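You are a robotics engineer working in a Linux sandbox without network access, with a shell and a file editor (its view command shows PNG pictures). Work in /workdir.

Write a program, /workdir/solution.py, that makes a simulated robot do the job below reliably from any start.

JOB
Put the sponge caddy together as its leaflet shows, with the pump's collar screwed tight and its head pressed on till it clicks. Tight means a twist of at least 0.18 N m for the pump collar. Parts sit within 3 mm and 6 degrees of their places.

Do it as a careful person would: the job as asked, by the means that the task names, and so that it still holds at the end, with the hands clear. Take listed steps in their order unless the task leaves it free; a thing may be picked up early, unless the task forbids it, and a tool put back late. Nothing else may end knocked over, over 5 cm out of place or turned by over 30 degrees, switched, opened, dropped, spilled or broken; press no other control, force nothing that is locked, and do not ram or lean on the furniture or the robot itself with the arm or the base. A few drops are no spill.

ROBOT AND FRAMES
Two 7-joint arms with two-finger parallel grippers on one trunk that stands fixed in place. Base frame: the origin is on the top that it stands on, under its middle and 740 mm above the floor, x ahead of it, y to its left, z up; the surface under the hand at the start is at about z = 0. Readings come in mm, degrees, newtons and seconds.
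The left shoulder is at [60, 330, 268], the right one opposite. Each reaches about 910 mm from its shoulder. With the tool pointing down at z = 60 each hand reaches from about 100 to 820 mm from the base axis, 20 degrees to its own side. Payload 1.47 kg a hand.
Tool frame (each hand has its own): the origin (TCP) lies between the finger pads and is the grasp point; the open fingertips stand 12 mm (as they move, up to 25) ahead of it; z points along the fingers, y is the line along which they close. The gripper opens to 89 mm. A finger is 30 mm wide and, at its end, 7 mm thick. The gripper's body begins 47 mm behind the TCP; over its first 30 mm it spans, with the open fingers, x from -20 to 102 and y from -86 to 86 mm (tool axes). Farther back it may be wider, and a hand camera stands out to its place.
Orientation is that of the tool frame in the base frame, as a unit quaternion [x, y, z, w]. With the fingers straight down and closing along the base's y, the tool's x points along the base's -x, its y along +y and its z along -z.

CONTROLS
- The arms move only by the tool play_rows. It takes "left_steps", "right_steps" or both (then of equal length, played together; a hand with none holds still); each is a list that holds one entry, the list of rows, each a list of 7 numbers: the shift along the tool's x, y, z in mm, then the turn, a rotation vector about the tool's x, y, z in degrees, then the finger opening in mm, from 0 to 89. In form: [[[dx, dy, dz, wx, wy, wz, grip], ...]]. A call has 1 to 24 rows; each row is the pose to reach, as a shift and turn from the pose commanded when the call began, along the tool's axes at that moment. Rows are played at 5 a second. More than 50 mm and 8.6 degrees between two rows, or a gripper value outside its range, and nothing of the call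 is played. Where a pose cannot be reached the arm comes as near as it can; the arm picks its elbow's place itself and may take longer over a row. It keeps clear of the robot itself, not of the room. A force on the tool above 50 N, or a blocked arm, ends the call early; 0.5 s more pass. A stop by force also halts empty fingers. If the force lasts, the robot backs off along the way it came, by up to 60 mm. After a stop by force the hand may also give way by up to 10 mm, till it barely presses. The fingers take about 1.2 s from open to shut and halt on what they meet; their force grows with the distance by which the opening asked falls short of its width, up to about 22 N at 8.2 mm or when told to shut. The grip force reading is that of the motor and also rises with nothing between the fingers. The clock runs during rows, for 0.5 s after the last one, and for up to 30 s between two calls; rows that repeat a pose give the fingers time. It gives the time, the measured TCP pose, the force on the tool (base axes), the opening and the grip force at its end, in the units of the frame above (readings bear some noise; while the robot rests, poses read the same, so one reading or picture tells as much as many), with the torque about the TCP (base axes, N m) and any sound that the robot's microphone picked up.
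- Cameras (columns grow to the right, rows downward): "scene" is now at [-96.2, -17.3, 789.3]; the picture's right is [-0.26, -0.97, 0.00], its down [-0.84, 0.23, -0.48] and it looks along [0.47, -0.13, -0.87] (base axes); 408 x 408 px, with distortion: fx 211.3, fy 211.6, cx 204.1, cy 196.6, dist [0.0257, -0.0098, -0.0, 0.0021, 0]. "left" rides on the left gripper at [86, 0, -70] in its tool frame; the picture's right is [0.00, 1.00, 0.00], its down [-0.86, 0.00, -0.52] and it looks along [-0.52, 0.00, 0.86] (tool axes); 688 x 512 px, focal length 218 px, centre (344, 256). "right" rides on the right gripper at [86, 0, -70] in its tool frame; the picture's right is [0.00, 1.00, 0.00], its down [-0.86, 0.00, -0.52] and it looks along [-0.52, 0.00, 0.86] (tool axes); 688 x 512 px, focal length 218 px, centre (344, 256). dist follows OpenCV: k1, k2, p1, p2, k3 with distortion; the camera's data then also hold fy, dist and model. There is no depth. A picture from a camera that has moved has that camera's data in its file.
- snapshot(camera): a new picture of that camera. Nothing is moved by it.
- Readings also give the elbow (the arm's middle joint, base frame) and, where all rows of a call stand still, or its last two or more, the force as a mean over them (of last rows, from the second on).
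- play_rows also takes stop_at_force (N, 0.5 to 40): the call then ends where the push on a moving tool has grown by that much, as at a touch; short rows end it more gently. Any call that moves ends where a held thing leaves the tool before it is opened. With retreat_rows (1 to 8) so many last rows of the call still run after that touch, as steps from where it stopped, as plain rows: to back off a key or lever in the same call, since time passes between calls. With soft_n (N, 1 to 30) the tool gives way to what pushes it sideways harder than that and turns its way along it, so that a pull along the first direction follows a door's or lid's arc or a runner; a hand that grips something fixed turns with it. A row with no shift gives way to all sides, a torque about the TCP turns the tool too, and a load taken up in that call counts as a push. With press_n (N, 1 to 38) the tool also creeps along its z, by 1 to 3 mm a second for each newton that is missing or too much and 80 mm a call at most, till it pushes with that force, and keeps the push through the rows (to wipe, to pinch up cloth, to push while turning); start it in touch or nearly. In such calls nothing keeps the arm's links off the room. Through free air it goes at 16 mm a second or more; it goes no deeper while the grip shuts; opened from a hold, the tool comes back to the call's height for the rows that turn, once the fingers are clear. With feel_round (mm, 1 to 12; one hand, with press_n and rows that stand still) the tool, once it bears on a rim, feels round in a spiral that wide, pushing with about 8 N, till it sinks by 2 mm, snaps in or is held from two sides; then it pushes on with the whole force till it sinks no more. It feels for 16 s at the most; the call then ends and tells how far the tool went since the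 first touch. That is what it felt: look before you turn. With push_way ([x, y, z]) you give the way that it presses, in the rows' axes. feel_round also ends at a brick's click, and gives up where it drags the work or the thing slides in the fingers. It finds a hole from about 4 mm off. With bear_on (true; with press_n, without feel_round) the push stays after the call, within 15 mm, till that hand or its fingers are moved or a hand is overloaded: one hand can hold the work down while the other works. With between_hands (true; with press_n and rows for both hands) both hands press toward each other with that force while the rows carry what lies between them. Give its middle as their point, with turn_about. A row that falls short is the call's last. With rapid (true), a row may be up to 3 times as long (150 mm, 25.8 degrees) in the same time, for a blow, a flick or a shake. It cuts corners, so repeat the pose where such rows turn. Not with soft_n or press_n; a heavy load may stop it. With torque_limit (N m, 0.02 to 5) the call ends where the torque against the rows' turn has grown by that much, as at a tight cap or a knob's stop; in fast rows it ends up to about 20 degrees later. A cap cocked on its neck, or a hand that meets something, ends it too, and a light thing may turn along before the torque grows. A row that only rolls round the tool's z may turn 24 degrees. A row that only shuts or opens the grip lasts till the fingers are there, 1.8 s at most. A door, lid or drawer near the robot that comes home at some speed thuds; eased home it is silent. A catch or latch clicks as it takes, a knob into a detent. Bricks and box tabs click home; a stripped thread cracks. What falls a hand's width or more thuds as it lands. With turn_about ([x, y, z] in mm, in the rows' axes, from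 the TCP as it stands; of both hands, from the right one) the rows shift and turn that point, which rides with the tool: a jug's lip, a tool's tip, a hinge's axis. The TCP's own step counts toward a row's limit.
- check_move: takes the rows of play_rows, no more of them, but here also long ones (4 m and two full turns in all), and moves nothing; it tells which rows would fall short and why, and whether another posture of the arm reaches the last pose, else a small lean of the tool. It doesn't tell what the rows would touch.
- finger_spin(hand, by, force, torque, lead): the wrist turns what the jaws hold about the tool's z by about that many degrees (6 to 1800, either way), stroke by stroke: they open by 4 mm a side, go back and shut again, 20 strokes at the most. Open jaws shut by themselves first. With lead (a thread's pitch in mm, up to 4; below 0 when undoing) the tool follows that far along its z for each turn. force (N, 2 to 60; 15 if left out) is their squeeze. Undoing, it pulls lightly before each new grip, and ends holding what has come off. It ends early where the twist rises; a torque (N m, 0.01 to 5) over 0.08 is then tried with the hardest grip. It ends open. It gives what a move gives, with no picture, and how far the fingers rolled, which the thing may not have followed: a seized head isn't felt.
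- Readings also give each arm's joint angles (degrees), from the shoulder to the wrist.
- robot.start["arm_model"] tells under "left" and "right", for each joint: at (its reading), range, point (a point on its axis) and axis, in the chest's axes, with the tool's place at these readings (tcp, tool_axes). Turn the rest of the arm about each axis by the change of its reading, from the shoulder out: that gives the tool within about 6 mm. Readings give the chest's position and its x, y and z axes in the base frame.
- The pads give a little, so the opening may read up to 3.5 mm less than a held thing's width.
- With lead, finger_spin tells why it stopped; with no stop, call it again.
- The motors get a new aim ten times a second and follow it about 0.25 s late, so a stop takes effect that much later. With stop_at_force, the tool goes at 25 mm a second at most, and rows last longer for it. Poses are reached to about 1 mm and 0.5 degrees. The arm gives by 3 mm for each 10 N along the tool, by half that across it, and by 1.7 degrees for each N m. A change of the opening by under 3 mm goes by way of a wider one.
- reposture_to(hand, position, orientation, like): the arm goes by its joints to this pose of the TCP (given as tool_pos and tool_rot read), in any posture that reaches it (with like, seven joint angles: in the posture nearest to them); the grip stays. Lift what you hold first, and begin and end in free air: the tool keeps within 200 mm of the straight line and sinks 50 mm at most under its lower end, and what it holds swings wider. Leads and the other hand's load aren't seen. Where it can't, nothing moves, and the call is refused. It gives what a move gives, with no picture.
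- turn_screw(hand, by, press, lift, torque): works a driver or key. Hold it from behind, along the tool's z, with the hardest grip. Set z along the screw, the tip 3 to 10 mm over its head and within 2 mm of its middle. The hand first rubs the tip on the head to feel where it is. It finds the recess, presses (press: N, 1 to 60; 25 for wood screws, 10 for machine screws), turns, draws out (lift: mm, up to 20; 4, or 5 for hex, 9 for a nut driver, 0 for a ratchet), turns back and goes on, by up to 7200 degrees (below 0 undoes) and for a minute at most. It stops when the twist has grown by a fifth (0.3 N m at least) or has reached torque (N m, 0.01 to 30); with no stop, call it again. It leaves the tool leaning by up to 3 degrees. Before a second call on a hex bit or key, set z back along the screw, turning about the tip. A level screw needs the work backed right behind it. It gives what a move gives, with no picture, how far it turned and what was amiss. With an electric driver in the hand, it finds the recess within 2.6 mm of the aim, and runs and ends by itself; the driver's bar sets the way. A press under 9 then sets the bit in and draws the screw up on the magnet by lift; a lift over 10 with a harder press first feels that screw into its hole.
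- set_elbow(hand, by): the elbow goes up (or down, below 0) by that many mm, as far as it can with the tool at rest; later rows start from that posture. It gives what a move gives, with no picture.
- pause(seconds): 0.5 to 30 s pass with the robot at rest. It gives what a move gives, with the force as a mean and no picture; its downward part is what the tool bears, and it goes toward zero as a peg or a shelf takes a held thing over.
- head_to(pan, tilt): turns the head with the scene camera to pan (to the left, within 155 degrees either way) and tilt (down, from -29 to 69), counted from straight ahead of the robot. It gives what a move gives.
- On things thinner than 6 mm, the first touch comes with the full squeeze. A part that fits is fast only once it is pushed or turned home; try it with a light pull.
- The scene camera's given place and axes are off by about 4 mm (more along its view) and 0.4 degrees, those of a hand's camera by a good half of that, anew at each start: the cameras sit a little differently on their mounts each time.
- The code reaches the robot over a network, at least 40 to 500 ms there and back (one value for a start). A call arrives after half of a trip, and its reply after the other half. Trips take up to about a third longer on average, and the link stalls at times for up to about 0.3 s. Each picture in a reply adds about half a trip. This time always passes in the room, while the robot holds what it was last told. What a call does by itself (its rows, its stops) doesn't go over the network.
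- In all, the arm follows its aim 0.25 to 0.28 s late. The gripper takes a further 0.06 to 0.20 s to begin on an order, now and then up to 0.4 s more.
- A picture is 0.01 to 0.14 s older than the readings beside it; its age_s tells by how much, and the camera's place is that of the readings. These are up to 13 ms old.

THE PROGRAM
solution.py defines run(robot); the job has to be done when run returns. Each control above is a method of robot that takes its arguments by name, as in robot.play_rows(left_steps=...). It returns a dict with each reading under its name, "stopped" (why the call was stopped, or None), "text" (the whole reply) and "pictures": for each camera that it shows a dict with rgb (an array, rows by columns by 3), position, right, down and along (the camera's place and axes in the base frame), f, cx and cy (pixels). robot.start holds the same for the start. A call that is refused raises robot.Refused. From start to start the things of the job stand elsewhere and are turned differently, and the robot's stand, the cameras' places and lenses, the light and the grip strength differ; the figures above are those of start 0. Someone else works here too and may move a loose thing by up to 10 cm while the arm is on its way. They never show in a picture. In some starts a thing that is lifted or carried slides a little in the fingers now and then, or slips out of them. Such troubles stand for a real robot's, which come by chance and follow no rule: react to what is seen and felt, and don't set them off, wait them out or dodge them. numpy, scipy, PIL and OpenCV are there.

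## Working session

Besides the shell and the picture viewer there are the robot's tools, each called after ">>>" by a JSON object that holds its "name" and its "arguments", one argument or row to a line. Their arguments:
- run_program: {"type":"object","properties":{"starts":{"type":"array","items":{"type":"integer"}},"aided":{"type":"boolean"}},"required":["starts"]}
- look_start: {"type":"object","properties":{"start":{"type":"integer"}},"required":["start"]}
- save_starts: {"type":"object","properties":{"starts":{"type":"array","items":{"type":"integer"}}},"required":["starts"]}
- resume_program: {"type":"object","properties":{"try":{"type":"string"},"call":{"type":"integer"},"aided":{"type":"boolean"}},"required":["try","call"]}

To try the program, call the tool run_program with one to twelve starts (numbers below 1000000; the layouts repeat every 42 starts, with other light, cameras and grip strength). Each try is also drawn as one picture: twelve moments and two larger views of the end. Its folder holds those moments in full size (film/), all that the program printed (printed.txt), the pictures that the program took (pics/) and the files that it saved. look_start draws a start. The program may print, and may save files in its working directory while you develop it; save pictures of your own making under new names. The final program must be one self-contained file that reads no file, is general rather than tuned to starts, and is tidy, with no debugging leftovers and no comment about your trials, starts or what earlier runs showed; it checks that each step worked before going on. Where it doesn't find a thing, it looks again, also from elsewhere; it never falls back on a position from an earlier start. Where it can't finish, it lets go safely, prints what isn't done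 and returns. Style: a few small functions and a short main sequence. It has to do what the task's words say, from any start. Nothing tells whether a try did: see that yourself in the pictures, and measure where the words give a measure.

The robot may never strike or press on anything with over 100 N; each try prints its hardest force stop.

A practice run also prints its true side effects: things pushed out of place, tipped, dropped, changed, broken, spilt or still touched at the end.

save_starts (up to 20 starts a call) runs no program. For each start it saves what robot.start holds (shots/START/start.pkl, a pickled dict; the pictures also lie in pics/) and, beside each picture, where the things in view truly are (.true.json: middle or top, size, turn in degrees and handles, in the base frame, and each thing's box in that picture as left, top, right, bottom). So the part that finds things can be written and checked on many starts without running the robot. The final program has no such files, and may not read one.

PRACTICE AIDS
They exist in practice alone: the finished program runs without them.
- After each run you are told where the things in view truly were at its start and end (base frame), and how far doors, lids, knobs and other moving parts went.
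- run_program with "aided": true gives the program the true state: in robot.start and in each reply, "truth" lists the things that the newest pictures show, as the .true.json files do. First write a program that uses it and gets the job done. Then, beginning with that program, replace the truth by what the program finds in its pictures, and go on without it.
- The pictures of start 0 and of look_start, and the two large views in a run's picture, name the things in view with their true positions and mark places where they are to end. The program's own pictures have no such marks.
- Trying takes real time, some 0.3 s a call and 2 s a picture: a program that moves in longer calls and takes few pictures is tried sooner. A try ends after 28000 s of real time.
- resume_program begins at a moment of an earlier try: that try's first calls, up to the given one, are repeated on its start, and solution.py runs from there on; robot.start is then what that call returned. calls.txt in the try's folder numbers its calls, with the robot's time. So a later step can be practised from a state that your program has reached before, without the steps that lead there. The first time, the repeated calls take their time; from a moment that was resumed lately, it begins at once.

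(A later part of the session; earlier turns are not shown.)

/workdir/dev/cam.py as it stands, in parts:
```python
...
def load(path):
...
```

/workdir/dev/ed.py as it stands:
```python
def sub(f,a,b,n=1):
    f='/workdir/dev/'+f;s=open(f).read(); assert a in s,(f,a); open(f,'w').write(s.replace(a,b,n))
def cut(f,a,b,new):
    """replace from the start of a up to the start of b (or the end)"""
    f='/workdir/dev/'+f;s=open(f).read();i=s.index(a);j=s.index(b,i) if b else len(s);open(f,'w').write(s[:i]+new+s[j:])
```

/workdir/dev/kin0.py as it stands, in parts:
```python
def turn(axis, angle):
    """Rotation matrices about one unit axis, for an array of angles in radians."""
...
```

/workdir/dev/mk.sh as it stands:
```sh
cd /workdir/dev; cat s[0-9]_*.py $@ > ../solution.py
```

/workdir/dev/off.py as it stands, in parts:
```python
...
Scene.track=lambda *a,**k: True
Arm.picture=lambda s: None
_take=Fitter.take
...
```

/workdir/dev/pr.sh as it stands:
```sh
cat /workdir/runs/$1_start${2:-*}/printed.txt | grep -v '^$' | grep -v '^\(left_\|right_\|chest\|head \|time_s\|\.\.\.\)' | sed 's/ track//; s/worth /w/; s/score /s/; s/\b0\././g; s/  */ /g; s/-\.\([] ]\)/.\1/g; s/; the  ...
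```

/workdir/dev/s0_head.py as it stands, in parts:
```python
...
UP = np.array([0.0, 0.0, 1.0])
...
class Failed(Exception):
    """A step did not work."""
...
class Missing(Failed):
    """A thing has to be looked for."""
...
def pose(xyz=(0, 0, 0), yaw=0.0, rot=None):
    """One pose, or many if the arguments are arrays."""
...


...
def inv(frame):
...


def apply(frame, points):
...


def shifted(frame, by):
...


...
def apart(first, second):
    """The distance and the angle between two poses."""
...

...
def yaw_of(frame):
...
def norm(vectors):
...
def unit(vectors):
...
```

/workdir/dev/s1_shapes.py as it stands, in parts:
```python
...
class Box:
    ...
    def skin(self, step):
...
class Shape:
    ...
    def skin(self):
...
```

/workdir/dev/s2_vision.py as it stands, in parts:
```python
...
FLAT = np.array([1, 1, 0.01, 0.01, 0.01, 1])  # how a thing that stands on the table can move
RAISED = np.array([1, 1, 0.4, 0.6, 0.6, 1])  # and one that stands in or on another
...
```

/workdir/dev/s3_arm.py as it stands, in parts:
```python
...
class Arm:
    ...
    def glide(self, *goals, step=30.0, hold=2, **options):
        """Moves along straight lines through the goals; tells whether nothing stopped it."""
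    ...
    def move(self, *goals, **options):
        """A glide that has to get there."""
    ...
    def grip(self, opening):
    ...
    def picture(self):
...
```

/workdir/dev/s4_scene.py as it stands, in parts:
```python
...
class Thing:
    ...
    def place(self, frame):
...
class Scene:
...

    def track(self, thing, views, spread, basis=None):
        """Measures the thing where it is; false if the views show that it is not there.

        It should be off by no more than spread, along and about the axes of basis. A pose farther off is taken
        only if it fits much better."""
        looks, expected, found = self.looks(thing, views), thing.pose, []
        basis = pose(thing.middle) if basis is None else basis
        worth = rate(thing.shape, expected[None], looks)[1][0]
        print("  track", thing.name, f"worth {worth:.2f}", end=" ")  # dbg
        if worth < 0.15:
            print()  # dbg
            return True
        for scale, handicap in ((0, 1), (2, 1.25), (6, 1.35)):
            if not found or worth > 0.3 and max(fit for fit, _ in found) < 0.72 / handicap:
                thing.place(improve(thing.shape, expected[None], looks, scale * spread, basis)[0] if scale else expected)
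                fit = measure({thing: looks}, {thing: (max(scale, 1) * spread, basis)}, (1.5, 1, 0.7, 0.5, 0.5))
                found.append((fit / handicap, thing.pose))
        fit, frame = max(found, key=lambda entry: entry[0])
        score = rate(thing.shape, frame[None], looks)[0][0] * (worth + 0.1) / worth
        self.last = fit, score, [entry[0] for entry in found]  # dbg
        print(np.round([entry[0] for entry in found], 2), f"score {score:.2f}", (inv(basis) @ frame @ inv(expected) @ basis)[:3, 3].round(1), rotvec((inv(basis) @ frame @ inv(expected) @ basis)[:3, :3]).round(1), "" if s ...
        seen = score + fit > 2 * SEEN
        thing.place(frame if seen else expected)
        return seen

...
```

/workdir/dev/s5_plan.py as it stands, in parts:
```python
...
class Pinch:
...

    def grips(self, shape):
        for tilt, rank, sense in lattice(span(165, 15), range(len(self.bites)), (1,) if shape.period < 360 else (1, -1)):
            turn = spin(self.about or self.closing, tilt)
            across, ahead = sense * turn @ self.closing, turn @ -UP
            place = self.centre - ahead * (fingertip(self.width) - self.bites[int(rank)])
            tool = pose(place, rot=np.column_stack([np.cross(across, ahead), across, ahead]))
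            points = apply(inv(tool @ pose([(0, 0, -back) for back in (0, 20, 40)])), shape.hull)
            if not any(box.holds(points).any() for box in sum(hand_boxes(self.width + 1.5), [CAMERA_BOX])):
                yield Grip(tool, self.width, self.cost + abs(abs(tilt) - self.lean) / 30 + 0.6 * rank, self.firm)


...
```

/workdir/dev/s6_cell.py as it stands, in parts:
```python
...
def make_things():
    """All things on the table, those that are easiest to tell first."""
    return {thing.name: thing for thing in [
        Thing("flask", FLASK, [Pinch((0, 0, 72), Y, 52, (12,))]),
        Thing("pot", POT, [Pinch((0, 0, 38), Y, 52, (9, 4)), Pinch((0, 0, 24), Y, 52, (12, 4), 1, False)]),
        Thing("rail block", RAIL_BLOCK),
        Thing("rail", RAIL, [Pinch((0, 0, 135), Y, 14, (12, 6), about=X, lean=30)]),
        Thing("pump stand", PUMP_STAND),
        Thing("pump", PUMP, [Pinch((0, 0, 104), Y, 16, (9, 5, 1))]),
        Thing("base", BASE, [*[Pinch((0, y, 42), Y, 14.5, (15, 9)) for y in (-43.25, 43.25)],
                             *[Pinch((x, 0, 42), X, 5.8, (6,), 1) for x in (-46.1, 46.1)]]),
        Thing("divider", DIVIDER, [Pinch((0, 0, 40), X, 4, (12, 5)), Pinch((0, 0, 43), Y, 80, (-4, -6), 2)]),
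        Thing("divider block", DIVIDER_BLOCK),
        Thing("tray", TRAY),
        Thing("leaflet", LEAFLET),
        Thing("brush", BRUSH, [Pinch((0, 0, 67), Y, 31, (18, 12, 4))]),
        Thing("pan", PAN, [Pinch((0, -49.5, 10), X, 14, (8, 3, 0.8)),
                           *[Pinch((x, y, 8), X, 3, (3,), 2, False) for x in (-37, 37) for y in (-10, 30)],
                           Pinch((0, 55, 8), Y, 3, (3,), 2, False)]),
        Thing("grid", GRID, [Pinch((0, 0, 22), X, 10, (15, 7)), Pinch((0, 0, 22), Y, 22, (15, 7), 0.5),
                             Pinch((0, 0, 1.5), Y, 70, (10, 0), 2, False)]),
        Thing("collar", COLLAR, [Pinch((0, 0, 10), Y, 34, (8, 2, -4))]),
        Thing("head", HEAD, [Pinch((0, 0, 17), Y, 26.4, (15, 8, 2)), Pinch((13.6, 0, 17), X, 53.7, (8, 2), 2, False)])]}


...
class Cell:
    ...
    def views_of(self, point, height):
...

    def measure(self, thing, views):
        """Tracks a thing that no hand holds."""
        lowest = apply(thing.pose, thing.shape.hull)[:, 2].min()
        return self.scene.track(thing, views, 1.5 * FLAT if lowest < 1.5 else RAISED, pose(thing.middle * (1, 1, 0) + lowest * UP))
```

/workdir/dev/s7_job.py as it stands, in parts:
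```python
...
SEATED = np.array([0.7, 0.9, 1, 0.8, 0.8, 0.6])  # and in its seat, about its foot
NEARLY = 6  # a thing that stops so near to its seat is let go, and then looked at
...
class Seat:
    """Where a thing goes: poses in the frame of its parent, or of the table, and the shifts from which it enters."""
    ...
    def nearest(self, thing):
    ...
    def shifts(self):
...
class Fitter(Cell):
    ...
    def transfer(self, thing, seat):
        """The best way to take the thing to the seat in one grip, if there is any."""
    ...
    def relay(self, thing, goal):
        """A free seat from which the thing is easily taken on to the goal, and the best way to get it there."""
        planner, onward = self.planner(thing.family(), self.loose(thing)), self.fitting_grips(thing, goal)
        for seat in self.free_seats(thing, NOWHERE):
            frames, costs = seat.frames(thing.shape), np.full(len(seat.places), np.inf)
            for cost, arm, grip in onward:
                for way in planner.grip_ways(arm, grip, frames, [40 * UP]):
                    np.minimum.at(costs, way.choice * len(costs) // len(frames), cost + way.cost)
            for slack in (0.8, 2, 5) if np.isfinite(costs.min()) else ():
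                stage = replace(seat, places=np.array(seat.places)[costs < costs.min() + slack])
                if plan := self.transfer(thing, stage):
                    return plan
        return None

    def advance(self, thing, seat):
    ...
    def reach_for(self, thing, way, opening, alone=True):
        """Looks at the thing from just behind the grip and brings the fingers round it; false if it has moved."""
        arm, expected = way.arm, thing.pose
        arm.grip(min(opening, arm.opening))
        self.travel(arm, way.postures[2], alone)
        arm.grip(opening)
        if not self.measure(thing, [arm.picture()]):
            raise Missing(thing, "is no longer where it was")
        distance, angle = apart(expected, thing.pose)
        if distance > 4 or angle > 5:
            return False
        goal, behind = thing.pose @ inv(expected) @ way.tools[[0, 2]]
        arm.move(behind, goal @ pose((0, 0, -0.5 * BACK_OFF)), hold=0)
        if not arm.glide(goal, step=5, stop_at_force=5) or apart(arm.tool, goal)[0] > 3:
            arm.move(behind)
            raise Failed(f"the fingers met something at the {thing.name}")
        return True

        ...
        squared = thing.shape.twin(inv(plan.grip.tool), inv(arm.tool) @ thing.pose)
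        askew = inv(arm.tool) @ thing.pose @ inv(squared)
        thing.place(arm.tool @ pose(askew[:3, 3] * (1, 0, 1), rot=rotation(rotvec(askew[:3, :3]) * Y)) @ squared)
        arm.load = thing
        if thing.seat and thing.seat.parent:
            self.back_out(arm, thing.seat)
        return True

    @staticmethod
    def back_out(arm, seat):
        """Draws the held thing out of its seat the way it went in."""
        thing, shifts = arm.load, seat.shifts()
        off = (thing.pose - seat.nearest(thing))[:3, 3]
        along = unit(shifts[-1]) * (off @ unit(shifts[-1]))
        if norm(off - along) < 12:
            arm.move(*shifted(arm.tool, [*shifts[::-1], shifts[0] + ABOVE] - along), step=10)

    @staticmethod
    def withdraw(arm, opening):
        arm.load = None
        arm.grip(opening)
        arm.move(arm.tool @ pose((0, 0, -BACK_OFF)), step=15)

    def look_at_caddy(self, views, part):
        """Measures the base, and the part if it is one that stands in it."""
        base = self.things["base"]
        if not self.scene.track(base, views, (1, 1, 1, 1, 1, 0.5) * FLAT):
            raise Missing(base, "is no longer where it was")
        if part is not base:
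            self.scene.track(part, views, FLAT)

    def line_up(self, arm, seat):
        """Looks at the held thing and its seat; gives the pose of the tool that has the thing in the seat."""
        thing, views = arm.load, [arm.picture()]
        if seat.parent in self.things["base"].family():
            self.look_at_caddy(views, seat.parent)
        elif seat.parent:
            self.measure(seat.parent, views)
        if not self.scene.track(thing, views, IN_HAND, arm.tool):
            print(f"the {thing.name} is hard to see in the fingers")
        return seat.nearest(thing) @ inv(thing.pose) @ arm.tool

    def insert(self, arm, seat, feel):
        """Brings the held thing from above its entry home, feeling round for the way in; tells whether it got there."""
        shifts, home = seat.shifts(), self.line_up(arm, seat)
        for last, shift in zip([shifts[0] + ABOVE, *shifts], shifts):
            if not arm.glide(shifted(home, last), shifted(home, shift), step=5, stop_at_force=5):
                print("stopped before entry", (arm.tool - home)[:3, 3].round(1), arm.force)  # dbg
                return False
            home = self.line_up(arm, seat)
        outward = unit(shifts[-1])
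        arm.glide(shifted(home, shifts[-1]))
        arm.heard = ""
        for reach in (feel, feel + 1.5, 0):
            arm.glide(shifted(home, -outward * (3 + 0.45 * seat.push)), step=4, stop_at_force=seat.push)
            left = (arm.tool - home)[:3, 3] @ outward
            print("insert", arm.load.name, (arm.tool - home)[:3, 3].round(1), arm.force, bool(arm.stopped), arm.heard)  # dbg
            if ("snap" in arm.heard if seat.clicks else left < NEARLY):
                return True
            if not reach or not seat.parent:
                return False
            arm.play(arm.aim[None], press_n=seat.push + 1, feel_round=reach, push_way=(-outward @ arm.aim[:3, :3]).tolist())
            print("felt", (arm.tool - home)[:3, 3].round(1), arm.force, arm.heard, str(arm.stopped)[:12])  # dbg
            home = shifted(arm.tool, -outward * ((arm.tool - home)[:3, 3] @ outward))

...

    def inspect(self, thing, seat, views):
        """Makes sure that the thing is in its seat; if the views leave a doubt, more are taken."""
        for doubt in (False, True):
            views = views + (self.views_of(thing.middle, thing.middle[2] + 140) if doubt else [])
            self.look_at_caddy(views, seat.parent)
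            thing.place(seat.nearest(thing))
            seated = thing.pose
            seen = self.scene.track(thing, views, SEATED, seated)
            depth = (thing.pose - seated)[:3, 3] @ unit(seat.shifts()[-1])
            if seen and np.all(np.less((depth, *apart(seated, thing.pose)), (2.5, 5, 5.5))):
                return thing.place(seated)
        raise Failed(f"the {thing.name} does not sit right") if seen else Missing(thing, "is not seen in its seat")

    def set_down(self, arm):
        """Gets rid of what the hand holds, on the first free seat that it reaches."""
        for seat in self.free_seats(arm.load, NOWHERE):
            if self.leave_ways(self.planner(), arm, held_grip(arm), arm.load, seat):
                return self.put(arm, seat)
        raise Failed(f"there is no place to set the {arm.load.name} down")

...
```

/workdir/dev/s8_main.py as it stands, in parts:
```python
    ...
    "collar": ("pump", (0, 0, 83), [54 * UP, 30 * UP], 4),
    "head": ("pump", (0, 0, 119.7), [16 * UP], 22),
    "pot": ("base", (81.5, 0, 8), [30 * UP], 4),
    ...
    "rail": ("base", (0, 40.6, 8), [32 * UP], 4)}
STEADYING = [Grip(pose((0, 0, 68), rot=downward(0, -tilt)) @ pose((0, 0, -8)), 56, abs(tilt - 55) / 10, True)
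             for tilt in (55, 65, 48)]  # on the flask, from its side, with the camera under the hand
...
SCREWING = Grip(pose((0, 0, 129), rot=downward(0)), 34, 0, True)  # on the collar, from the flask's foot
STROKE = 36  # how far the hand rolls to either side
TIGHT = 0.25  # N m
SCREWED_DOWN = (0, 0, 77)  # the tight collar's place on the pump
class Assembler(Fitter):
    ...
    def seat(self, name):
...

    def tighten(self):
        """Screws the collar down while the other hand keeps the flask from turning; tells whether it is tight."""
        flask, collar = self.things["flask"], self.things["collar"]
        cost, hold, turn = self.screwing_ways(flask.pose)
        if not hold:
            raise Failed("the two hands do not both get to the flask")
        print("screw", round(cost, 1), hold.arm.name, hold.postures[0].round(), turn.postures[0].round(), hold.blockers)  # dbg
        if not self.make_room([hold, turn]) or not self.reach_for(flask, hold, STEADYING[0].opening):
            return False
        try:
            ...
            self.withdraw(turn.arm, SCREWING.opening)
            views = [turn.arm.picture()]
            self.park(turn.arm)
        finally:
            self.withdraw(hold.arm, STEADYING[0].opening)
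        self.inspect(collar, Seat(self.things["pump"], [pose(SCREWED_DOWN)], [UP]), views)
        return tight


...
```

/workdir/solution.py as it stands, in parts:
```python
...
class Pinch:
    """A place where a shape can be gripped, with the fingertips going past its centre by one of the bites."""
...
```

```bash
cd /workdir; sed "s/'centre': //g; s/'yaw': //g; s/[(){}']//g; s/\.0//g" runs/030_start102/printed.txt | grep -v '^$' | cut -c1-130 | head -60
```

```text
screw 1.7 left [ 68.  16.   0. 136. -89.  50. -36.] [ 42.  -2.   0. 135.  -0.  47.  41.] 0
[0]  track flask worth 0.42 [0.56 0.43] score 0.47 [ 0.2 -0.2 -0.3] [0.4 0.  0. ] 
[1]  track collar worth 0.72 [0.56 0.5 ] score 0.63 [-1.1 -0.1  0.2] [-0.1 -0.1 -0. ] 
  stroke -03 [0.4 0.8 0.8] 36 [ 1.  -0.4  2.8] 35.6 
   after [collar, [371, -47, 122], -49, flask, [371, -47, 64], -44]
  stroke -04 [ 0.3  0.  -0.4] 36 [-2.3 -1.2  4.9] 34.7 
   after [collar, [371, -47, 121], -121, flask, [371, -47, 64], -44]
  stroke 02 [0.5 0.9 1.5] 36 [ 0.9 -1.6  2.7] 35.1 
   after [collar, [372, -47, 121], 167, flask, [372, -47, 64], -44]
  stroke 02 [0.6 0.6 1.1] 36 [ 0.2 -2.2  2.9] 35.5 
   after [collar, [371, -47, 120], 95, flask, [371, -47, 64], -44]
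  stroke 04 [0.3 1.8 0.7] 36 [ 4.1 -0.1 -0.3] 34.4 
   after [collar, [371, -47, 120], 23, flask, [371, -47, 64], -44]
  stroke 03 [-0.1  0.1  1. ] 36 [ 0.2 -4.   3.5] 35.5 
   after [collar, [372, -47, 119], -49, flask, [372, -47, 64], -44]
  stroke -05 [-0.2  0.4  1.3] 36 [ 2.1 -1.8  0. ] 34.7 
   after [collar, [371, -47, 118], -121, flask, [371, -47, 64], -44]
  stroke 01 [0.1 0.3 0.7] 36 [ 0.9 -4.4  3.7] 34.9 
   after [collar, [371, -47, 118], 167, flask, [371, -47, 64], -44]
  stroke 02 [0.5 0.9 1.9] 36 [ 3.6 -5.  -0.4] 35.5 
   after [collar, [372, -47, 117], 95, flask, [371, -47, 64], -44]
   before [collar, [372, -47, 117], 95, flask, [371, -47, 64], -44]
  stroke 0.13 [ 0.9  0.2 -0.5] 36 [-1.  -4.   5.8] 34.6 
   after [collar, [372, -47, 117], 26, flask, [372, -46, 64], -44]
   before [collar, [372, -47, 117], 26, flask, [372, -47, 64], -44]
  stop [-03  01 -04] [-0.6  0.   0.2] -20
  stroke 0.19 [1.  0.  1.5] -17 [1.  0.2 0.5] 34.7 
   after [collar, [371, -47, 117], 23, flask, [371, -47, 64], -44]
   before [collar, [371, -47, 117], 23, flask, [371, -47, 64], -44]
  stop [ 01  0.   -09] [-1.   0.4 -0.2] -17
  stroke 0.27 [0.8 0.  0. ] -14 [ 1.9 -0.2  0.4] 35.2 
   after [collar, [371, -47, 117], 22, flask, [371, -47, 64], -45]
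   before [collar, [371, -47, 117], 22, flask, [371, -47, 64], -45]
  stop [0.   04 01] [-0.3  0.8 -0.2] -18
  stroke 0.2 [ 0.6 -0.2  0.2] -15 [0.5 0.4 0.3] 34.6 
   after [collar, [370, -47, 117], 21, flask, [371, -47, 64], -45]
   before [collar, [370, -47, 117], 21, flask, [371, -47, 64], -45]
  stroke 06 [1.3 1.4 0.6] 36 [-0.7 -0.7  2.7] 35 
   after [collar, [370, -47, 117], 20, flask, [371, -47, 64], -45]
   before [collar, [370, -47, 117], 20, flask, [371, -47, 64], -45]
  stroke 0.13 [-1.  -0.5  2.1] 36 [-0.1 -3.6  2.8] 35.2 
   after [collar, [370, -47, 117], 20, flask, [371, -47, 64], -45]
   before [collar, [370, -47, 117], 20, flask, [371, -47, 64], -45]
  stop [ 01  0.   -06] [-0.9  0.5 -0.1] -14
  stroke 0.22 [ 0.2 -0.1  0.2] -11 [-1.9 -0.7 -0.2] 35.2 
   after [collar, [370, -46, 117], 19, flask, [370, -46, 64], -46]
   before [collar, [370, -46, 117], 19, flask, [370, -46, 64], -46]
  stop [ 0.   -02 -07] [ 0.8  0.3 -0.2] -16
  stroke 0.3 [ 1.1 -0.8 -0.1] -12 [-0.7 -2.1  0.8] 34.7 
   after [collar, [370, -46, 117], 18, flask, [371, -46, 64], -47]
..................................................................................................................................
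```

```bash
cd /workdir/dev
cat > e1.py <<'EOF'
from ed import *
# fitted things: no tilt, no wide hypotheses
sub('s4_scene.py','''    def track(self, thing, views, spread, basis=None):
        """Measures the thing where it is; false if the views show that it is not there.

        It should be off by no more than spread, along and about the axes of basis. A pose farther off is taken
        only if it fits much better."""''','''    def track(self, thing, views, spread, basis=None):
        """Measures the thing where it is; false if the views show that it is not there.

        It should be off by no more than spread, along and about the axes of basis. A pose farther off is taken
        only if it fits much better, and never for a part that is fitted."""''')
sub('s4_scene.py','''        for scale, handicap in ((0, 1), (2, 1.25), (6, 1.35)):
''','''        for scale, handicap in [(0, 1), (2, 1.25), (6, 1.35)][:1 if thing.fitted else 3]:
''')
cut('s6_cell.py','    def measure(self, thing, views):',None,'''    def measure(self, thing, views):
        """Tracks a thing that no hand holds; for a fitted part, the base first."""
        base = self.things["base"]
        if thing.fitted:
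            if not self.scene.track(base, views, (1, 1, 1, 1, 1, 0.5) * FLAT):
                raise Missing(base, "is no longer where it was")
            self.scene.track(thing, views, 0.7 * FLAT)
            return True
        lowest = apply(thing.pose, thing.shape.hull)[:, 2].min()
        spread = 1.5 * FLAT if lowest < 1.5 else RAISED
        return self.scene.track(thing, views, spread, pose(thing.middle * (1, 1, 0) + lowest * UP))
''')
sub('s7_job.py','''"head": ("pump"''','''x''') if 0 else None
sub('s8_main.py','"head": ("pump", (0, 0, 119.7), [16 * UP], 22)','"head": ("collar", (0, 0, 42.7), [16 * UP], 22)')
sub('s8_main.py','@ pose((0, 0, -8)), 56','@ pose((0, 0, -12)), 56')
cut('s8_main.py','    @staticmethod\n    def screw(arm):','    def tighten(self):','''    @staticmethod
    def screw(arm):
        """Turns the collar stroke by stroke until it stops at once, and bears the twist; tells whether it did.

        The grip is light, so that it slips before the thread can strip, and grows only after the thread's length."""
        middle = arm.tool
        for stroke in range(18):
            arm.move(middle @ pose(yaw=-STROKE))
            idle = arm.torque[2]
            arm.grip(SCREWING.width - 5 - max(0, stroke - 11))
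            if not arm.glide(middle @ pose((0, 0, 1.5), STROKE), torque_limit=TIGHT):
                arm.glide(arm.tool @ pose(yaw=4), hold=3)
            tight = abs(arm.torque[2] - idle) > TIGHT and yaw_of(inv(middle) @ arm.tool) < 0
            print("  stroke", round(arm.torque[2] - idle, 2), (inv(middle) @ arm.tool)[:3, 3].round(1), round(yaw_of(inv(middle) @ arm.tool)), arm.force, arm.width, arm.heard)  # dbg
            middle = shifted(middle, arm.force * (0.1, 0.1, 0))
            arm.grip(SCREWING.opening)
            if tight:
                break
        arm.move(middle)
        return tight

''')
sub('s8_main.py','''        self.inspect(collar, Seat(self.things["pump"], [pose(SCREWED_DOWN)], [UP]), views)
''','''        self.inspect(collar, Seat(self.things["pump"], [pose(SCREWED_DOWN)], [UP]), [hold.arm.picture()], 1.5)
''')
sub('s8_main.py','''            views = [turn.arm.picture()]
''','')
cut('s7_job.py','    def inspect(self, thing, seat, views):','    def set_down','''    def inspect(self, thing, seat, views, proud=2.5):
        """Makes sure that the thing is in its seat and stands no more than so proud; in doubt, more views are taken."""
        for doubt in (False, True):
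            views = views + (self.views_of(thing.middle, thing.middle[2] + 140) if doubt else [])
            self.measure(seat.parent, views)
            thing.place(seat.nearest(thing))
            seated = thing.pose
            seen = self.scene.track(thing, views, SEATED, seated, wide=True)
            depth = (thing.pose - seated)[:3, 3] @ unit(seat.shifts()[-1])
            if seen and np.all(np.less((depth, *apart(seated, thing.pose)), (proud, 5, 5.5))):
                return thing.place(seated)
        raise Failed(f"the {thing.name} does not sit right") if seen else Missing(thing, "is not seen in its seat")

''')
EOF
python3 e1.py; grep -n "look_at_caddy" s*.py
```

```text
s7_job.py:249:    def look_at_caddy(self, views, part):
s7_job.py:261:            self.look_at_caddy(views, seat.parent)
s7_job.py:313:                self.look_at_caddy(v := [arm.picture()], thing)  # dbg
```

```bash
cd /workdir/dev; cat > e2.py <<'EOF'
from ed import *
sub('s4_scene.py','def track(self, thing, views, spread, basis=None):','def track(self, thing, views, spread, basis=None, near=False):')
sub('s4_scene.py','''A pose farther off is taken
        only if it fits much better, and never for a part that is fitted."""''','''Unless it can only be near,
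        a pose farther off is taken if it fits much better."""''')
sub('s4_scene.py','[:1 if thing.fitted else 3]','[:1 if near else 3]')
cut('s6_cell.py','    def measure(self, thing, views):',None,'''    def look_at_caddy(self, views, part):
        """Measures the base, and the part if it is one that stands in it."""
        base = self.things["base"]
        if not self.scene.track(base, views, (1, 1, 1, 1, 1, 0.5) * FLAT):
            raise Missing(base, "is no longer where it was")
        if part is not base:
            self.scene.track(part, views, 0.7 * FLAT, near=True)

    def measure(self, thing, views):
        """Tracks a thing that no hand holds; tells whether it is there."""
        if thing.fitted:
            self.look_at_caddy(views, thing)
            return True
        lowest = apply(thing.pose, thing.shape.hull)[:, 2].min()
        spread = 1.5 * FLAT if lowest < 1.5 else RAISED
        return self.scene.track(thing, views, spread, pose(thing.middle * (1, 1, 0) + lowest * UP))
''')
cut('s7_job.py','    def look_at_caddy','    def line_up','')
sub('s7_job.py','''            self.measure(seat.parent, views)
            thing.place(seat.nearest(thing))''','''            self.look_at_caddy(views, seat.parent)
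            thing.place(seat.nearest(thing))''')
sub('s7_job.py',', seated, wide=True)',', seated)')
# relay: best of the slacks
sub('s7_job.py','''            for slack in (0.8, 2, 5) if np.isfinite(costs.min()) else ():
                stage = replace(seat, places=np.array(seat.places)[costs < costs.min() + slack])
                if plan := self.transfer(thing, stage):
                    return plan
        return None
''','''            plans = {}
            for slack in (0.8, 2, 3.5, 6) if np.isfinite(costs.min()) else ():
                if slack + 1.5 < min(plans, default=np.inf):
                    plan = self.transfer(thing, replace(seat, places=np.array(seat.places)[costs < costs.min() + slack]))
                    plans.update({plan.cost + slack: plan} if plan else {})
            if plans:
                return plans[min(plans)]
        return None
''')
# grips: fingers against the dense skin, one mm deeper
sub('s5_plan.py','''    def grips(self, shape):
''','''    def grips(self, shape):
        near = shape.skin[norm(shape.skin - self.centre) < 40]
''')
sub('s5_plan.py','''            points = apply(inv(tool @ pose([(0, 0, -back) for back in (0, 20, 40)])), shape.hull)
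''','''            points = apply(inv(tool @ pose([(0, 0, -back) for back in (0, 20, 40)])), shape.hull).reshape(-1, 3)
            points = np.vstack([points, apply(inv(tool), near) - UP])
''')
sub('s7_job.py','''        if not arm.glide(goal, step=5, stop_at_force=5) or apart(arm.tool, goal)[0] > 3:
''','''        arm.glide(goal, step=5, stop_at_force=5)
        if apart(arm.tool, goal)[0] > 3:
''')
sub('s7_job.py','''            left = (arm.tool - home)[:3, 3] @ outward
''','''            if not seat.clicks and (arm.tool - home)[:3, 3] @ outward > NEARLY:
                home = self.line_up(arm, seat)
            left = (arm.tool - home)[:3, 3] @ outward
''')
EOF
python3 - <<'EOF'
from dv import *
print({n:len(t.grips) for n,t in make_things().items() if t.pinches})
EOF
python3 e2.py; python3 - <<'EOF'
from dv import *
t=time.time();print({n:len(t.grips) for n,t in make_things().items() if t.pinches},time.time()-t)
for n,t in make_things().items():
    if t.pinches: print(n,[(round(g.cost,1),g.width) for g in t.grips[:6]])
EOF
python3 off.py 17 6 10 13
```

```text
{'flask': 19, 'pot': 92, 'rail': 42, 'pump': 25, 'base': 56, 'divider': 77, 'brush': 51, 'pan': 150, 'grid': 98, 'collar': 69, 'head': 230}
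{'flask': 19, 'pot': 92, 'rail': 42, 'pump': 14, 'base': 56, 'divider': 77, 'brush': 51, 'pan': 76, 'grid': 80, 'collar': 69, 'head': 230} 1.5107147693634033
flask [(np.float64(0.0), 52), (np.float64(0.5), 52), (np.float64(0.5), 52), (np.float64(1.0), 52), (np.float64(1.0), 52), (np.float64(1.5), 52)]
pot [(np.float64(0.0), 52), (np.float64(0.5), 52), (np.float64(0.5), 52), (np.float64(0.6), 52), (np.float64(1.0), 52), (np.float64(1.0), 52)]
rail [(np.float64(0.0), 14), (np.float64(0.0), 14), (np.float64(0.5), 14), (np.float64(0.5), 14), (np.float64(0.5), 14), (np.float64(0.5), 14)]
pump [(np.float64(0.0), 16), (np.float64(0.5), 16), (np.float64(0.6), 16), (np.float64(1.1), 16), (np.float64(1.1), 16), (np.float64(1.2), 16)]
base [(np.float64(0.0), 14.5), (np.float64(0.0), 14.5), (np.float64(0.0), 14.5), (np.float64(0.0), 14.5), (np.float64(0.5), 14.5), (np.float64(0.5), 14.5)]
divider [(np.float64(0.0), 4), (np.float64(0.5), 4), (np.float64(0.5), 4), (np.float64(0.6), 4), (np.float64(1.0), 4), (np.float64(1.0), 4)]
brush [(np.float64(0.0), 31), (np.float64(0.5), 31), (np.float64(0.5), 31), (np.float64(0.6), 31), (np.float64(1.0), 31), (np.float64(1.0), 31)]
pan [(np.float64(0.0), 14), (np.float64(0.0), 14), (np.float64(0.5), 14), (np.float64(0.5), 14), (np.float64(0.6), 14), (np.float64(0.6), 14)]
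grid [(np.float64(0.0), 10), (np.float64(0.5), 22), (np.float64(0.6), 10), (np.float64(1.1), 10), (np.float64(1.1), 10), (np.float64(1.1), 22)]
collar [(np.float64(0.0), 34), (np.float64(0.5), 34), (np.float64(0.5), 34), (np.float64(0.6), 34), (np.float64(1.0), 34), (np.float64(1.0), 34)]
head [(np.float64(0.0), 26.4), (np.float64(0.0), 26.4), (np.float64(0.5), 26.4), (np.float64(0.5), 26.4), (np.float64(0.5), 26.4), (np.float64(0.5), 26.4)]
17 NOT DONE the work does not get on collar 57s 5342 maxcost 3.6 SITES2 pan>pan pan>flask pan>pan
6 NOT DONE the work does not get on collar 69s 5309 maxcost 2.4 SITES2 pan>pan
10 NOT DONE the work does not get on collar 78s 5422 maxcost 6.0 SITES5 MOVED >pan pan>pan pan>brush pan>pan pan>flask
13 NOT DONE the work does not get on collar 68s 5403 maxcost 5.1 SITES2 pan>pan pan>flask
```

```bash
cd /workdir/dev; sed -i 's/^Arm.picture=lambda s: None/Arm.picture=lambda s: None\nAssembler.screw=staticmethod(lambda arm: True)/' off.py; python3 - <<'EOF'
from dv import *
T=make_things()
for n in ('pump','pan','grid'):
    print(n,sorted({(int(g.width),int(round(np.degrees(np.arccos(-g.tool[2,2])))),round(float(g.cost),1)) for g in T[n].grips}))
EOF
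python3 off.py 17 6 > /tmp/o1 & python3 off.py 10 13; wait; cat /tmp/o1; bash mk.sh rec.py
```

```text
pump [(16, 0, 0.0), (16, 0, 0.6), (16, 0, 1.2), (16, 15, 0.5), (16, 15, 1.1), (16, 15, 1.7), (16, 30, 1.6), (16, 30, 2.2), (16, 45, 2.7)]
pan [(3, 0, 2.0), (14, 0, 0.0), (14, 0, 0.6), (14, 0, 1.2), (14, 15, 0.5), (14, 15, 1.1), (14, 15, 1.7), (14, 30, 1.6), (14, 30, 2.2), (14, 45, 1.5), (14, 45, 2.1), (14, 45, 2.7), (14, 60, 2.0), (14, 60, 2.6), (14, 60, 3.2), (14, 75, 2.5), (14, 75, 3.1), (14, 75, 3.7), (14, 90, 3.0), (14, 90, 3.6), (14, 90, 4.2), (14, 105, 3.5), (14, 105, 4.1), (14, 105, 4.7), (14, 120, 4.0), (14, 120, 4.6), (14, 120, 5.2), (14, 135, 4.5), (14, 135, 5.1), (14, 135, 5.7), (14, 150, 5.6), (14, 150, 6.2), (14, 165, 5.5), (14, 165, 6.1), (14, 165, 6.7)]
grid [(10, 0, 0.0), (10, 0, 0.6), (10, 15, 1.1), (10, 30, 1.6), (10, 45, 2.1), (10, 60, 2.6), (10, 75, 2.5), (10, 75, 3.1), (10, 90, 3.0), (10, 90, 3.6), (22, 0, 0.5), (22, 0, 1.1), (22, 15, 1.6), (22, 30, 2.1), (22, 45, 2.6), (22, 60, 3.1), (22, 75, 3.0), (22, 75, 3.6), (22, 90, 3.5), (22, 90, 4.1), (70, 0, 2.0), (70, 0, 2.6), (70, 15, 2.5), (70, 15, 3.1), (70, 30, 3.0), (70, 30, 3.6), (70, 45, 3.5), (70, 45, 4.1), (70, 60, 4.0), (70, 60, 4.6), (70, 75, 4.5), (70, 75, 5.1), (70, 90, 5.0), (70, 90, 5.6), (70, 105, 5.5), (70, 105, 6.1), (70, 120, 6.0), (70, 120, 6.6), (70, 135, 6.5), (70, 135, 7.1), (70, 150, 7.0), (70, 150, 7.6), (70, 165, 7.5), (70, 165, 8.1)]
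10 ok  29s 452 maxcost 6.0 SITES5 MOVED >pan pan>pan pan>brush pan>pan pan>flask
13 ok  23s 376 maxcost 5.1 SITES2 pan>pan pan>flask
17 ok  20s 374 maxcost 3.6 SITES2 pan>pan pan>flask pan>pan
6 ok  17s 340 maxcost 2.4 SITES2 pan>pan
```

```bash
cd /workdir/dev; python3 - <<'EOF'
from ed import *
sub('s6_cell.py','[Pinch((0, 0, 104), Y, 16, (9, 5, 1))]','[Pinch((0, 0, 104), Y, 16, (9, 5, 1)), Pinch((0, 0, 109), Y, 16, (9, 6), 0.7)]')
from dv import *
T=make_things()
for n in ('pump',):
    print(n,sorted({(int(g.width),int(round(np.degrees(np.arccos(-g.tool[2,2])))),round(float(g.cost),1)) for g in T[n].grips}))
EOF
bash mk.sh rec.py; cp ../solution.py /tmp/sol_031.py
```

```text
pump [(16, 0, 0.0), (16, 0, 0.6), (16, 0, 0.7), (16, 0, 1.2), (16, 0, 1.3), (16, 15, 0.5), (16, 15, 1.1), (16, 15, 1.2), (16, 15, 1.7), (16, 15, 1.8), (16, 30, 1.6), (16, 30, 1.7), (16, 30, 2.2), (16, 30, 2.3), (16, 45, 2.7), (16, 45, 2.8), (16, 60, 3.3), (16, 75, 3.2), (16, 75, 3.8), (16, 90, 3.7), (16, 90, 4.3)]
```

>>> {"name": "run_program", "arguments": {
  "starts": [101,103,104,105,106,107]
}}

```text
start 101: the simulator could not run this start; take another

start 103: the program ran to its end; ended at 737 s after 359 calls; force stops 0; side effects: none; picture: runs/031_start103/film.png
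truly, at the start (base frame, mm): caddy base middle [300.0, -139.0, 27.0], turned -177.0 degrees; drip pan middle [325.0, -316.0, 11.0], turned 107.0 degrees; drain grid middle [354.0, -482.0, 16.0], turned 122.0 degrees; sponge divider middle [471.0, -392.0, 30.0], turned -84.0 degrees; soap flask middle [187.0, -316.0, 56.0], turned 58.0 degrees; pump unit middle [422.0, 43.0, 76.0], turned -86.0 degrees; brush pot middle [312.0, 20.0, 24.0], turned -136.0 degrees; knob brush middle [302.0, 97.0, 40.0], turned -78.0 degrees; rail bow middle [476.0, -197.0, 75.0], turned -85.0 degrees; pump collar middle [477.0, 118.0, 10.0], turned -74.0 degrees; pump head middle [220.0, 72.0, 11.0], turned 122.0 degrees; turned pump stand middle [422.0, 43.0, 50.0], turned -86.0 degrees; leaflet middle [629.0, -187.0, 133.0], turned -90.0 degrees; long drilled block middle [477.0, -197.0, 17.0], turned -85.0 degrees; slotted block middle [471.0, -392.0, 11.0], turned -84.0 degrees; scrap tray middle [255.0, 200.0, 11.0], turned 0.0 degrees
truly, at the end (base frame, mm): caddy base middle [300.0, -141.0, 27.0], turned -177.0 degrees; drip pan middle [299.0, -117.0, 19.0], turned -178.0 degrees; drain grid middle [300.0, -139.0, 42.0], turned 3.0 degrees; sponge divider middle [279.0, -141.0, 55.0], turned 2.0 degrees; soap flask middle [381.0, -137.0, 64.0], turned -57.0 degrees; pump unit middle [381.0, -137.0, 96.0], turned -110.0 degrees; brush pot middle [219.0, -143.0, 32.0], turned 76.0 degrees; knob brush middle [219.0, -145.0, 52.0], turned -100.0 degrees; rail bow middle [302.0, -183.0, 79.0], turned 3.0 degrees; pump collar middle [381.0, -137.0, 116.0], turned -57.0 degrees; pump head middle [367.0, -137.0, 160.0], turned -177.0 degrees
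.1 -0. ] [ 0.  0. -0.] 
[108]  track pot worth 0.55 [0.57] score 0.44 [ 0.1 -0.3 -0. ] [ 0. -0. -0.] 
[109]  track brush worth 0.41 [0.6] score 0.76 [ 0.1 -0.5 -0.3] [ 0.4 -0.  -0. ] 
===== rail
checkpoint 12 call 337
plan rail  right grip 0.0 cost 1.2 (29, [15, 23, 0, 99, 5, 87, 99], 0) (30, [49, -12, 0, 143, -21, 73, 57], 0)
[110]  track rail worth 0.77 [0.58 0.35] score 0.50 [ 0.2 -0.4  0.1] [-0.1 -0.1 -0.1] 
gripped rail 13.6 [-0.1  0.7 -1.5]
[111]  track base worth 0.53 [0.68] score 0.74 [ 0.  -0.3  0. ] [-0.  -0.   0.1] 
[112]  track rail worth 0.67 [0.58] score 0.34 [ 0.2  0.1 -0.3] [ 0.4 -0.  -0. ] 
[113]  track base worth 0.52 [0.68] score 0.63 [-0.1  0.2  0. ] [-0. -0. -0.] 
[114]  track rail worth 0.69 [0.65] score 0.36 [-0.  -0.1 -0. ] [ 0.2 -0.2 -0. ] 
insert rail [-0.1 -0.6  0.8] [-0.6  0.4  1.3] True 
[115]  track base worth 0.47 [0.69] score 0.75 [-0.3 -0.2  0. ] [0. 0. 0.] 
[116]  track rail worth 0.67 [0.25 0.46 0.37] score 0.58 [ 0.3 -0.5  1. ] [ 2.6 -0.1  0. ] 



.........................................................................................................................................................................................................................................................................................................................................................................................................................................................................................................................................................................................................................................................................................................................................................................................................................................................................................................................................................................................................................................................................................................................................................................................................................................................................................................................................................................................................................................................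...................................................................................................

start 104: the program ran to its end; ended at 296 s after 120 calls; force stops 0; side effects: none; picture: runs/031_start104/film.png
truly, at the start (base frame, mm): caddy base middle [303.0, -251.0, 27.0], turned 161.0 degrees; drip pan middle [232.0, -437.0, 11.0], turned 48.0 degrees; drain grid middle [400.0, -421.0, 16.0], turned -91.0 degrees; sponge divider middle [502.0, -359.0, 30.0], turned -59.0 degrees; soap flask middle [314.0, -86.0, 56.0], turned -30.0 degrees; pump unit middle [483.0, 30.0, 76.0], turned -124.0 degrees; brush pot middle [270.0, 12.0, 24.0], turned -40.0 degrees; knob brush middle [148.0, -73.0, 40.0], turned -18.0 degrees; rail bow middle [523.0, -186.0, 75.0], turned -90.0 degrees; pump collar middle [399.0, 26.0, 10.0], turned 91.0 degrees; pump head middle [401.0, -119.0, 11.0], turned -124.0 degrees; turned pump stand middle [483.0, 30.0, 50.0], turned -124.0 degrees; slotted block middle [502.0, -359.0, 11.0], turned -59.0 degrees; long drilled block middle [524.0, -186.0, 17.0], turned -90.0 degrees; scrap tray middle [305.0, 200.0, 11.0], turned 0.0 degrees
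truly, at the end (base frame, mm): caddy base middle [303.0, -251.0, 27.0], turned 161.0 degrees; drip pan middle [147.0, -392.0, 11.0], turned 49.0 degrees; drain grid middle [400.0, -421.0, 16.0], turned -91.0 degrees; sponge divider middle [502.0, -359.0, 30.0], turned -59.0 degrees; soap flask middle [340.0, 29.0, 56.0], turned 39.0 degrees; pump unit middle [483.0, 30.0, 76.0], turned -124.0 degrees; brush pot middle [270.0, 12.0, 24.0], turned -40.0 degrees; knob brush middle [148.0, -73.0, 40.0], turned -18.0 degrees; rail bow middle [523.0, -186.0, 75.0], turned -90.0 degrees; pump collar middle [399.0, 26.0, 10.0], turned 91.0 degrees; pump head middle [223.0, 83.0, 11.0], turned -179.0 degrees
0]  track head worth 1.00 [0.61] score 0.72 [-0.4  1.1 -0. ] [-0.  0.  0.] 
plan pan  right grip 0.0 cost 3.6 (0, [-6, -16, -35, 172, -24, 23, -156], 0) (0, [29, -6, 0, 163, 0, 24, 138], 0)
[21]  track pan worth 1.00 [0.59] score 0.60 [-0.1  0.2 -0. ] [-0. -0.  0.] 
gripped pan 0.1 [0.2 0.3 0.2]
the fingers did not get hold of the pan; trying again
plan pan  right grip 0.6 cost 3.8 (0, [-7, -18, -35, 172, -25, 25, -156], 0) (0, [29, -8, 0, 162, 0, 25, 138], 0)
[22]  track pan worth 1.00 [0.08 0.1  0.09] score 0.14 [-8.   3.7 -0. ] [-0.1  0.   1.4] UNSEEN
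the pan is no longer where it was; trying again
[23]search pan 0.61 [[0.0, -0.0, 1.0], [146.2, -391.8, -0.1]]
[24]  track pan worth 2.00 [0.48 0.39 0.36] score 0.62 [ 0.2 -0.1  0. ] [ 0.   0.  -0.4] 
set aside pan
no hand can get hold of the pan; trying again
set aside pan
no hand can get hold of the pan; trying again
set aside pan
no hand can get hold of the pan; trying again
set aside pan
NOT DONE no hand can get hold of the pan



............................................................................................................................................................................................................................................................................................................................................................................................................................................................................................................................................................................................................................................................................................................................................................................................................................................................................................................................................................................................................................................................................................................................................................................................................................................................................................................................................................................................................................................................................................................................................................

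start 105: the program ran to its end; ended at 803 s after 347 calls; force stops 0; side effects: none; picture: runs/031_start105/film.png
truly, at the start (base frame, mm): caddy base middle [351.0, -134.0, 27.0], turned -96.0 degrees; drip pan middle [207.0, -396.0, 11.0], turned 117.0 degrees; drain grid middle [393.0, -333.0, 16.0], turned -101.0 degrees; sponge divider middle [513.0, -382.0, 30.0], turned -78.0 degrees; soap flask middle [477.0, 163.0, 56.0], turned 3.0 degrees; pump unit middle [508.0, 6.0, 76.0], turned -80.0 degrees; brush pot middle [359.0, 66.0, 24.0], turned 43.0 degrees; knob brush middle [192.0, -140.0, 40.0], turned 156.0 degrees; rail bow middle [504.0, -173.0, 75.0], turned -101.0 degrees; pump collar middle [226.0, -273.0, 10.0], turned -28.0 degrees; pump head middle [233.0, -219.0, 11.0], turned 0.0 degrees; turned pump stand middle [508.0, 6.0, 50.0], turned -80.0 degrees; long drilled block middle [505.0, -173.0, 17.0], turned -101.0 degrees; slotted block middle [513.0, -382.0, 11.0], turned -78.0 degrees; leaflet middle [680.0, -182.0, 133.0], turned -91.0 degrees; scrap tray middle [305.0, 200.0, 11.0], turned 0.0 degrees
truly, at the end (base frame, mm): caddy base middle [350.0, -136.0, 27.0], turned -96.0 degrees; drip pan middle [328.0, -134.0, 19.0], turned -96.0 degrees; drain grid middle [350.0, -135.0, 42.0], turned -96.0 degrees; sponge divider middle [348.0, -157.0, 55.0], turned -95.0 degrees; soap flask middle [358.0, -55.0, 64.0], turned -3.0 degrees; pump unit middle [358.0, -55.0, 96.0], turned -71.0 degrees; brush pot middle [341.0, -217.0, 32.0], turned -25.0 degrees; knob brush middle [342.0, -218.0, 52.0], turned 175.0 degrees; rail bow middle [393.0, -140.0, 79.0], turned -96.0 degrees; pump collar middle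 [358.0, -55.0, 116.0], turned 7.0 degrees; pump head middle [356.0, -68.0, 160.0], turned -97.0 degrees
  0. ] [ 0.  0. -0.] 
[108]  track pot worth 0.52 [0.52] score 0.53 [ 0.2 -0.4 -0. ] [0. 0. 0.] 
[109]  track brush worth 0.45 [0.6] score 0.71 [-0.2 -0.1 -0.1] [ 0.  -0.2  0. ] 
===== rail
checkpoint 12 call 325
plan rail  right grip 0.0 cost 1.1 (29, [13, 27, 0, 93, 12, 87, -70], 0) (30, [22, 10, 0, 116, 14, 80, -68], 0)
[110]  track rail worth 0.75 [0.61] score 0.62 [-0.  -0.3  0. ] [-0.1 -0.1 -0.2] 
gripped rail 13.7 [-0.4  1.9  1. ]
[111]  track base worth 0.59 [0.45 0.48 0.43] score 0.68 [ 0.  -1.8  0. ] [0.  0.  0.3] 
[112]  track rail worth 0.67 [0.59] score 0.50 [-0.2  0.2 -0.3] [-0.  -0.1  0.1] 
[113]  track base worth 0.48 [0.6] score 0.70 [-0.2  0.1 -0. ] [ 0. -0. -0.] 
[114]  track rail worth 0.67 [0.61] score 0.41 [-0.1 -0.  -0.1] [ 0.1  0.1 -0. ] 
insert rail [ 0.7 -0.3 -0.2] [-0.3 -0.2  1.1] True 
[115]  track base worth 0.58 [0.63] score 0.73 [ 0.1  0.1 -0. ] [ 0. -0.  0.] 
[116]  track rail worth 0.77 [0.31 0.42 0.31] score 0.50 [-2.4  0.1  0.9] [-3.2  0.7 -0.4] 



................................................................................................................................................................................................................................................................................................................................................................................................................................................................................................................................................................................................................................................................................................................................................................................................................................................................................................................................................................................................................................................................................................................................................................................................................................................................................................................................................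............................................................................................................................................................................................................

start 106: the simulator could not run this start; take another

start 107: the simulator could not run this start; take another
```

```bash
cd /workdir; free -m | head -2; ls runs | tail -7; bash dev/pr.sh 031 104 170 | tail -n +14 | head -50; grep -n "stopped\|out of reach\|short" runs/031_start104/trace.txt | cut -c1-300 | head; for s in 103 105; do bash dev/pr.sh 031 $s 150 | grep  'again\|stroke\|felt\|stopped\|hard\|refused'; done
```

```text
               total        used        free      shared  buff/cache   available
Mem:            3984         308        3718          13         164        3676
030_start102
031_start101
031_start103
031_start104
031_start105
031_start106
031_start107
calibrated .48 [[.13, -1.04, 1.62, -.04, -.06, -.03], [-1.64, 1.6, 5.07, -.01, .27, .05]]
calibrated .5 [[.07, -1.08, 1.69, -.04, -.05, -.03], [-1.71, 1.61, 5.07, -.0, .28, .06]]
calibrated .5 [[.02, -1.05, 1.71, -.04, -.04, -.02], [-1.72, 1.61, 5.06, .0, .28, .06]]
checkpoint 1 call 55
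site [ 303. -250.] 161.0 [.8 .2 inf]
site [ 292. -234.] -140.0 [.8 .2 inf]
site [ 312. -254.] -80.0 [inf]
site [ 272. -214.] 160.0 [.9 .2 inf]
site [ 272. -254.] 180.0 [.8 .2 inf]
site [ 312. -254.] -120.0 [.9 .2 inf]
site [ 312. -194.] -80.0 [inf]
site [ 312. -154.] -60.0 [inf]
site [ 292. -174.] 140.0 [1. .2 inf]
site [ 292. -154.] -100.0 [1. .2 inf]
site [ 272. -294.] -140.0 [.8 .2 inf]
site [ 352. -314.] -100.0 [3.3 .7 inf]
site [ 312. -314.] -120.0 [inf]
site [272. -94.] -60.0 [inf]
site [292. 6.] -100.0 [1.3 .3 inf]
site [ 272. -114.] 40.0 [inf]
site [272. -54.] 160.0 [1.1 .2 inf]
site [ 312. -114.] .0 [1.4 .2 inf]
site [ 312. -134.] -140.0 [.9 .1 inf]
site [272. -74.] 100.0 [inf]
site [ 312. -114.] -40.0 [1.1 .2 inf]
site [332. -74.] 20.0 [inf]
site [272. -54.] -40.0 [inf]
site [272. 46.] 20.0 [1.2 .3 inf]
site [312. 26.] .0 [1.2 .2 inf]
site [ 303. -250.] 161.0 [inf]
set aside pan
no hand can get hold of the pan; trying again
site [ 303. -250.] 161.0 [inf]
set aside pan
no hand can get hold of the pan; trying again
site [ 303. -250.] 161.0 [2. 1.4 . .3 . .3 3.3 .3 .2 . ]
===== pan
checkpoint 2 call 55
set aside pan
no hand can get hold of the pan; trying again
set aside pan
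no hand can get hold of the pan; trying again
plan pan right grip .0 cost 9.1 (0, [-6, -16, -35, 172, -24, 23, -156], 0) (0, [29, -6, 0, 163, 0, 24, 138], 262152)
set aside flask
plan flask table left grip .0 cost .4 (0, [59, 15, 0, 124, 0, 41, -41], 0) (0, [68, 3, 0, 141, 0, 37, 8], 0)
[13] flask w1.00 [.47 .37 .35] s0.71 [ .2 -.4 . ] [. . .] 
gripped flask 51.9 [ .8 -.7 -.8]
[14] flask w0.91 [.57 .46] s0.64 [-.3 .4 .5] [-.2 .1 . ] 
[15] flask w0.92 [.58] s0.64 [-.1 .1 .1] [ . .1 . ] 
insert flask [ .6 -.1 .1] [-.6 .1 .8] True 
47:70 l play {'stop_at_force': 3} 6 [-0.1, 0.1, 12.4, 0.0, 0.0, -0.0, 0.0] -> [340.1, 29.1, 83.3] F [-0.6, 0.1, 0.8] T [0.0, 0.0, 0.0] w 51.9 {'stopped': "stopped in row 5 (left hand): the force on the tool changed by as much as was asked; the commanded pose now lies on the row's line, as far along 
63:90 r play {'stop_at_force': 3} 6 [2.7, -0.0, 12.2, -0.1, -0.0, -0.0, 0.0] -> [223.0, 86.0, 31.1] F [0.1, 0.3, 0.0] T [-0.02, 0.01, 0.0] w 53.9 {'stopped': "stopped in row 5 (right hand): the force on the tool changed by as much as was asked; the commanded pose now lies on the row's line, as far a
 stroke .02 [ . -.2 .5] 36 [.2 .8 2.7] 34.9 
 stroke .02 [ .1 -.2 .9] 36 [-.4 .5 2.7] 35.6 
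 stroke .01 [ .2 -.4 .7] 36 [. 3.2 2.7] 35.1 
 stroke .03 [. -.3 .8] 36 [ .8 .3 -.1] 35.0 
 stroke .03 [ .1 -.2 1. ] 36 [-.5 .5 3.5] 35.6 
 stroke .04 [ .1 -.4 .5] 36 [-.2 -1.3 3.6] 34.9 
 stroke .0 [-.3 -.6 1.2] 36 [.7 2.9 1.4] 35.1 
 stroke .0 [.3 .2 .7] 36 [-.7 -1.2 2.8] 35.2 
 stroke -.01 [-.1 -.4 .9] 36 [-.4 -.4 2.8] 34.3 
 stroke .07 [-.2 -.2 .8] 36 [1.2 2.8 2.3] 35.6 
 stroke .31 [-.1 .4 .2] -24 [ . -.2 -.3] 35.2 
felt [ .4 -1.6 .2] [-2.2 -.6 3.4] None
felt [-1. -2.2 -.3] [-.5 -.4 5. ] None
 stroke .01 [.4 .7 .4] 36 [ 1.1 -1.7 3.1] 35.0 
 stroke .0 [.2 .3 .9] 36 [ .2 -1. -.2] 35.1 
 stroke .05 [-.2 .1 1.2] 36 [ . -.4 3. ] 35.1 
 stroke .03 [ .2 -.1 .4] 36 [-.4 -3.2 2.8] 34.9 
 stroke .05 [.3 .8 .8] 36 [ 1.5 -.4 2.3] 35.9 
 stroke .01 [. .1 .8] 36 [-.3 .8 2.6] 35.0 
 stroke -.03 [ . -.2 .9] 36 [-1.6 -1.2 2.8] 35.0 
 stroke .01 [.4 .3 .9] 36 [ .2 -.6 3.5] 35.2 
 stroke .1 [.4 .5 .8] 36 [-1. .3 2.1] 34.9 
 stroke .03 [ .1 -.2 .6] 36 [1.4 .6 .6] 35.7 
 stroke .53 [.4 .2 .2] -24 [ .1 -1. -.5] 34.4 
```

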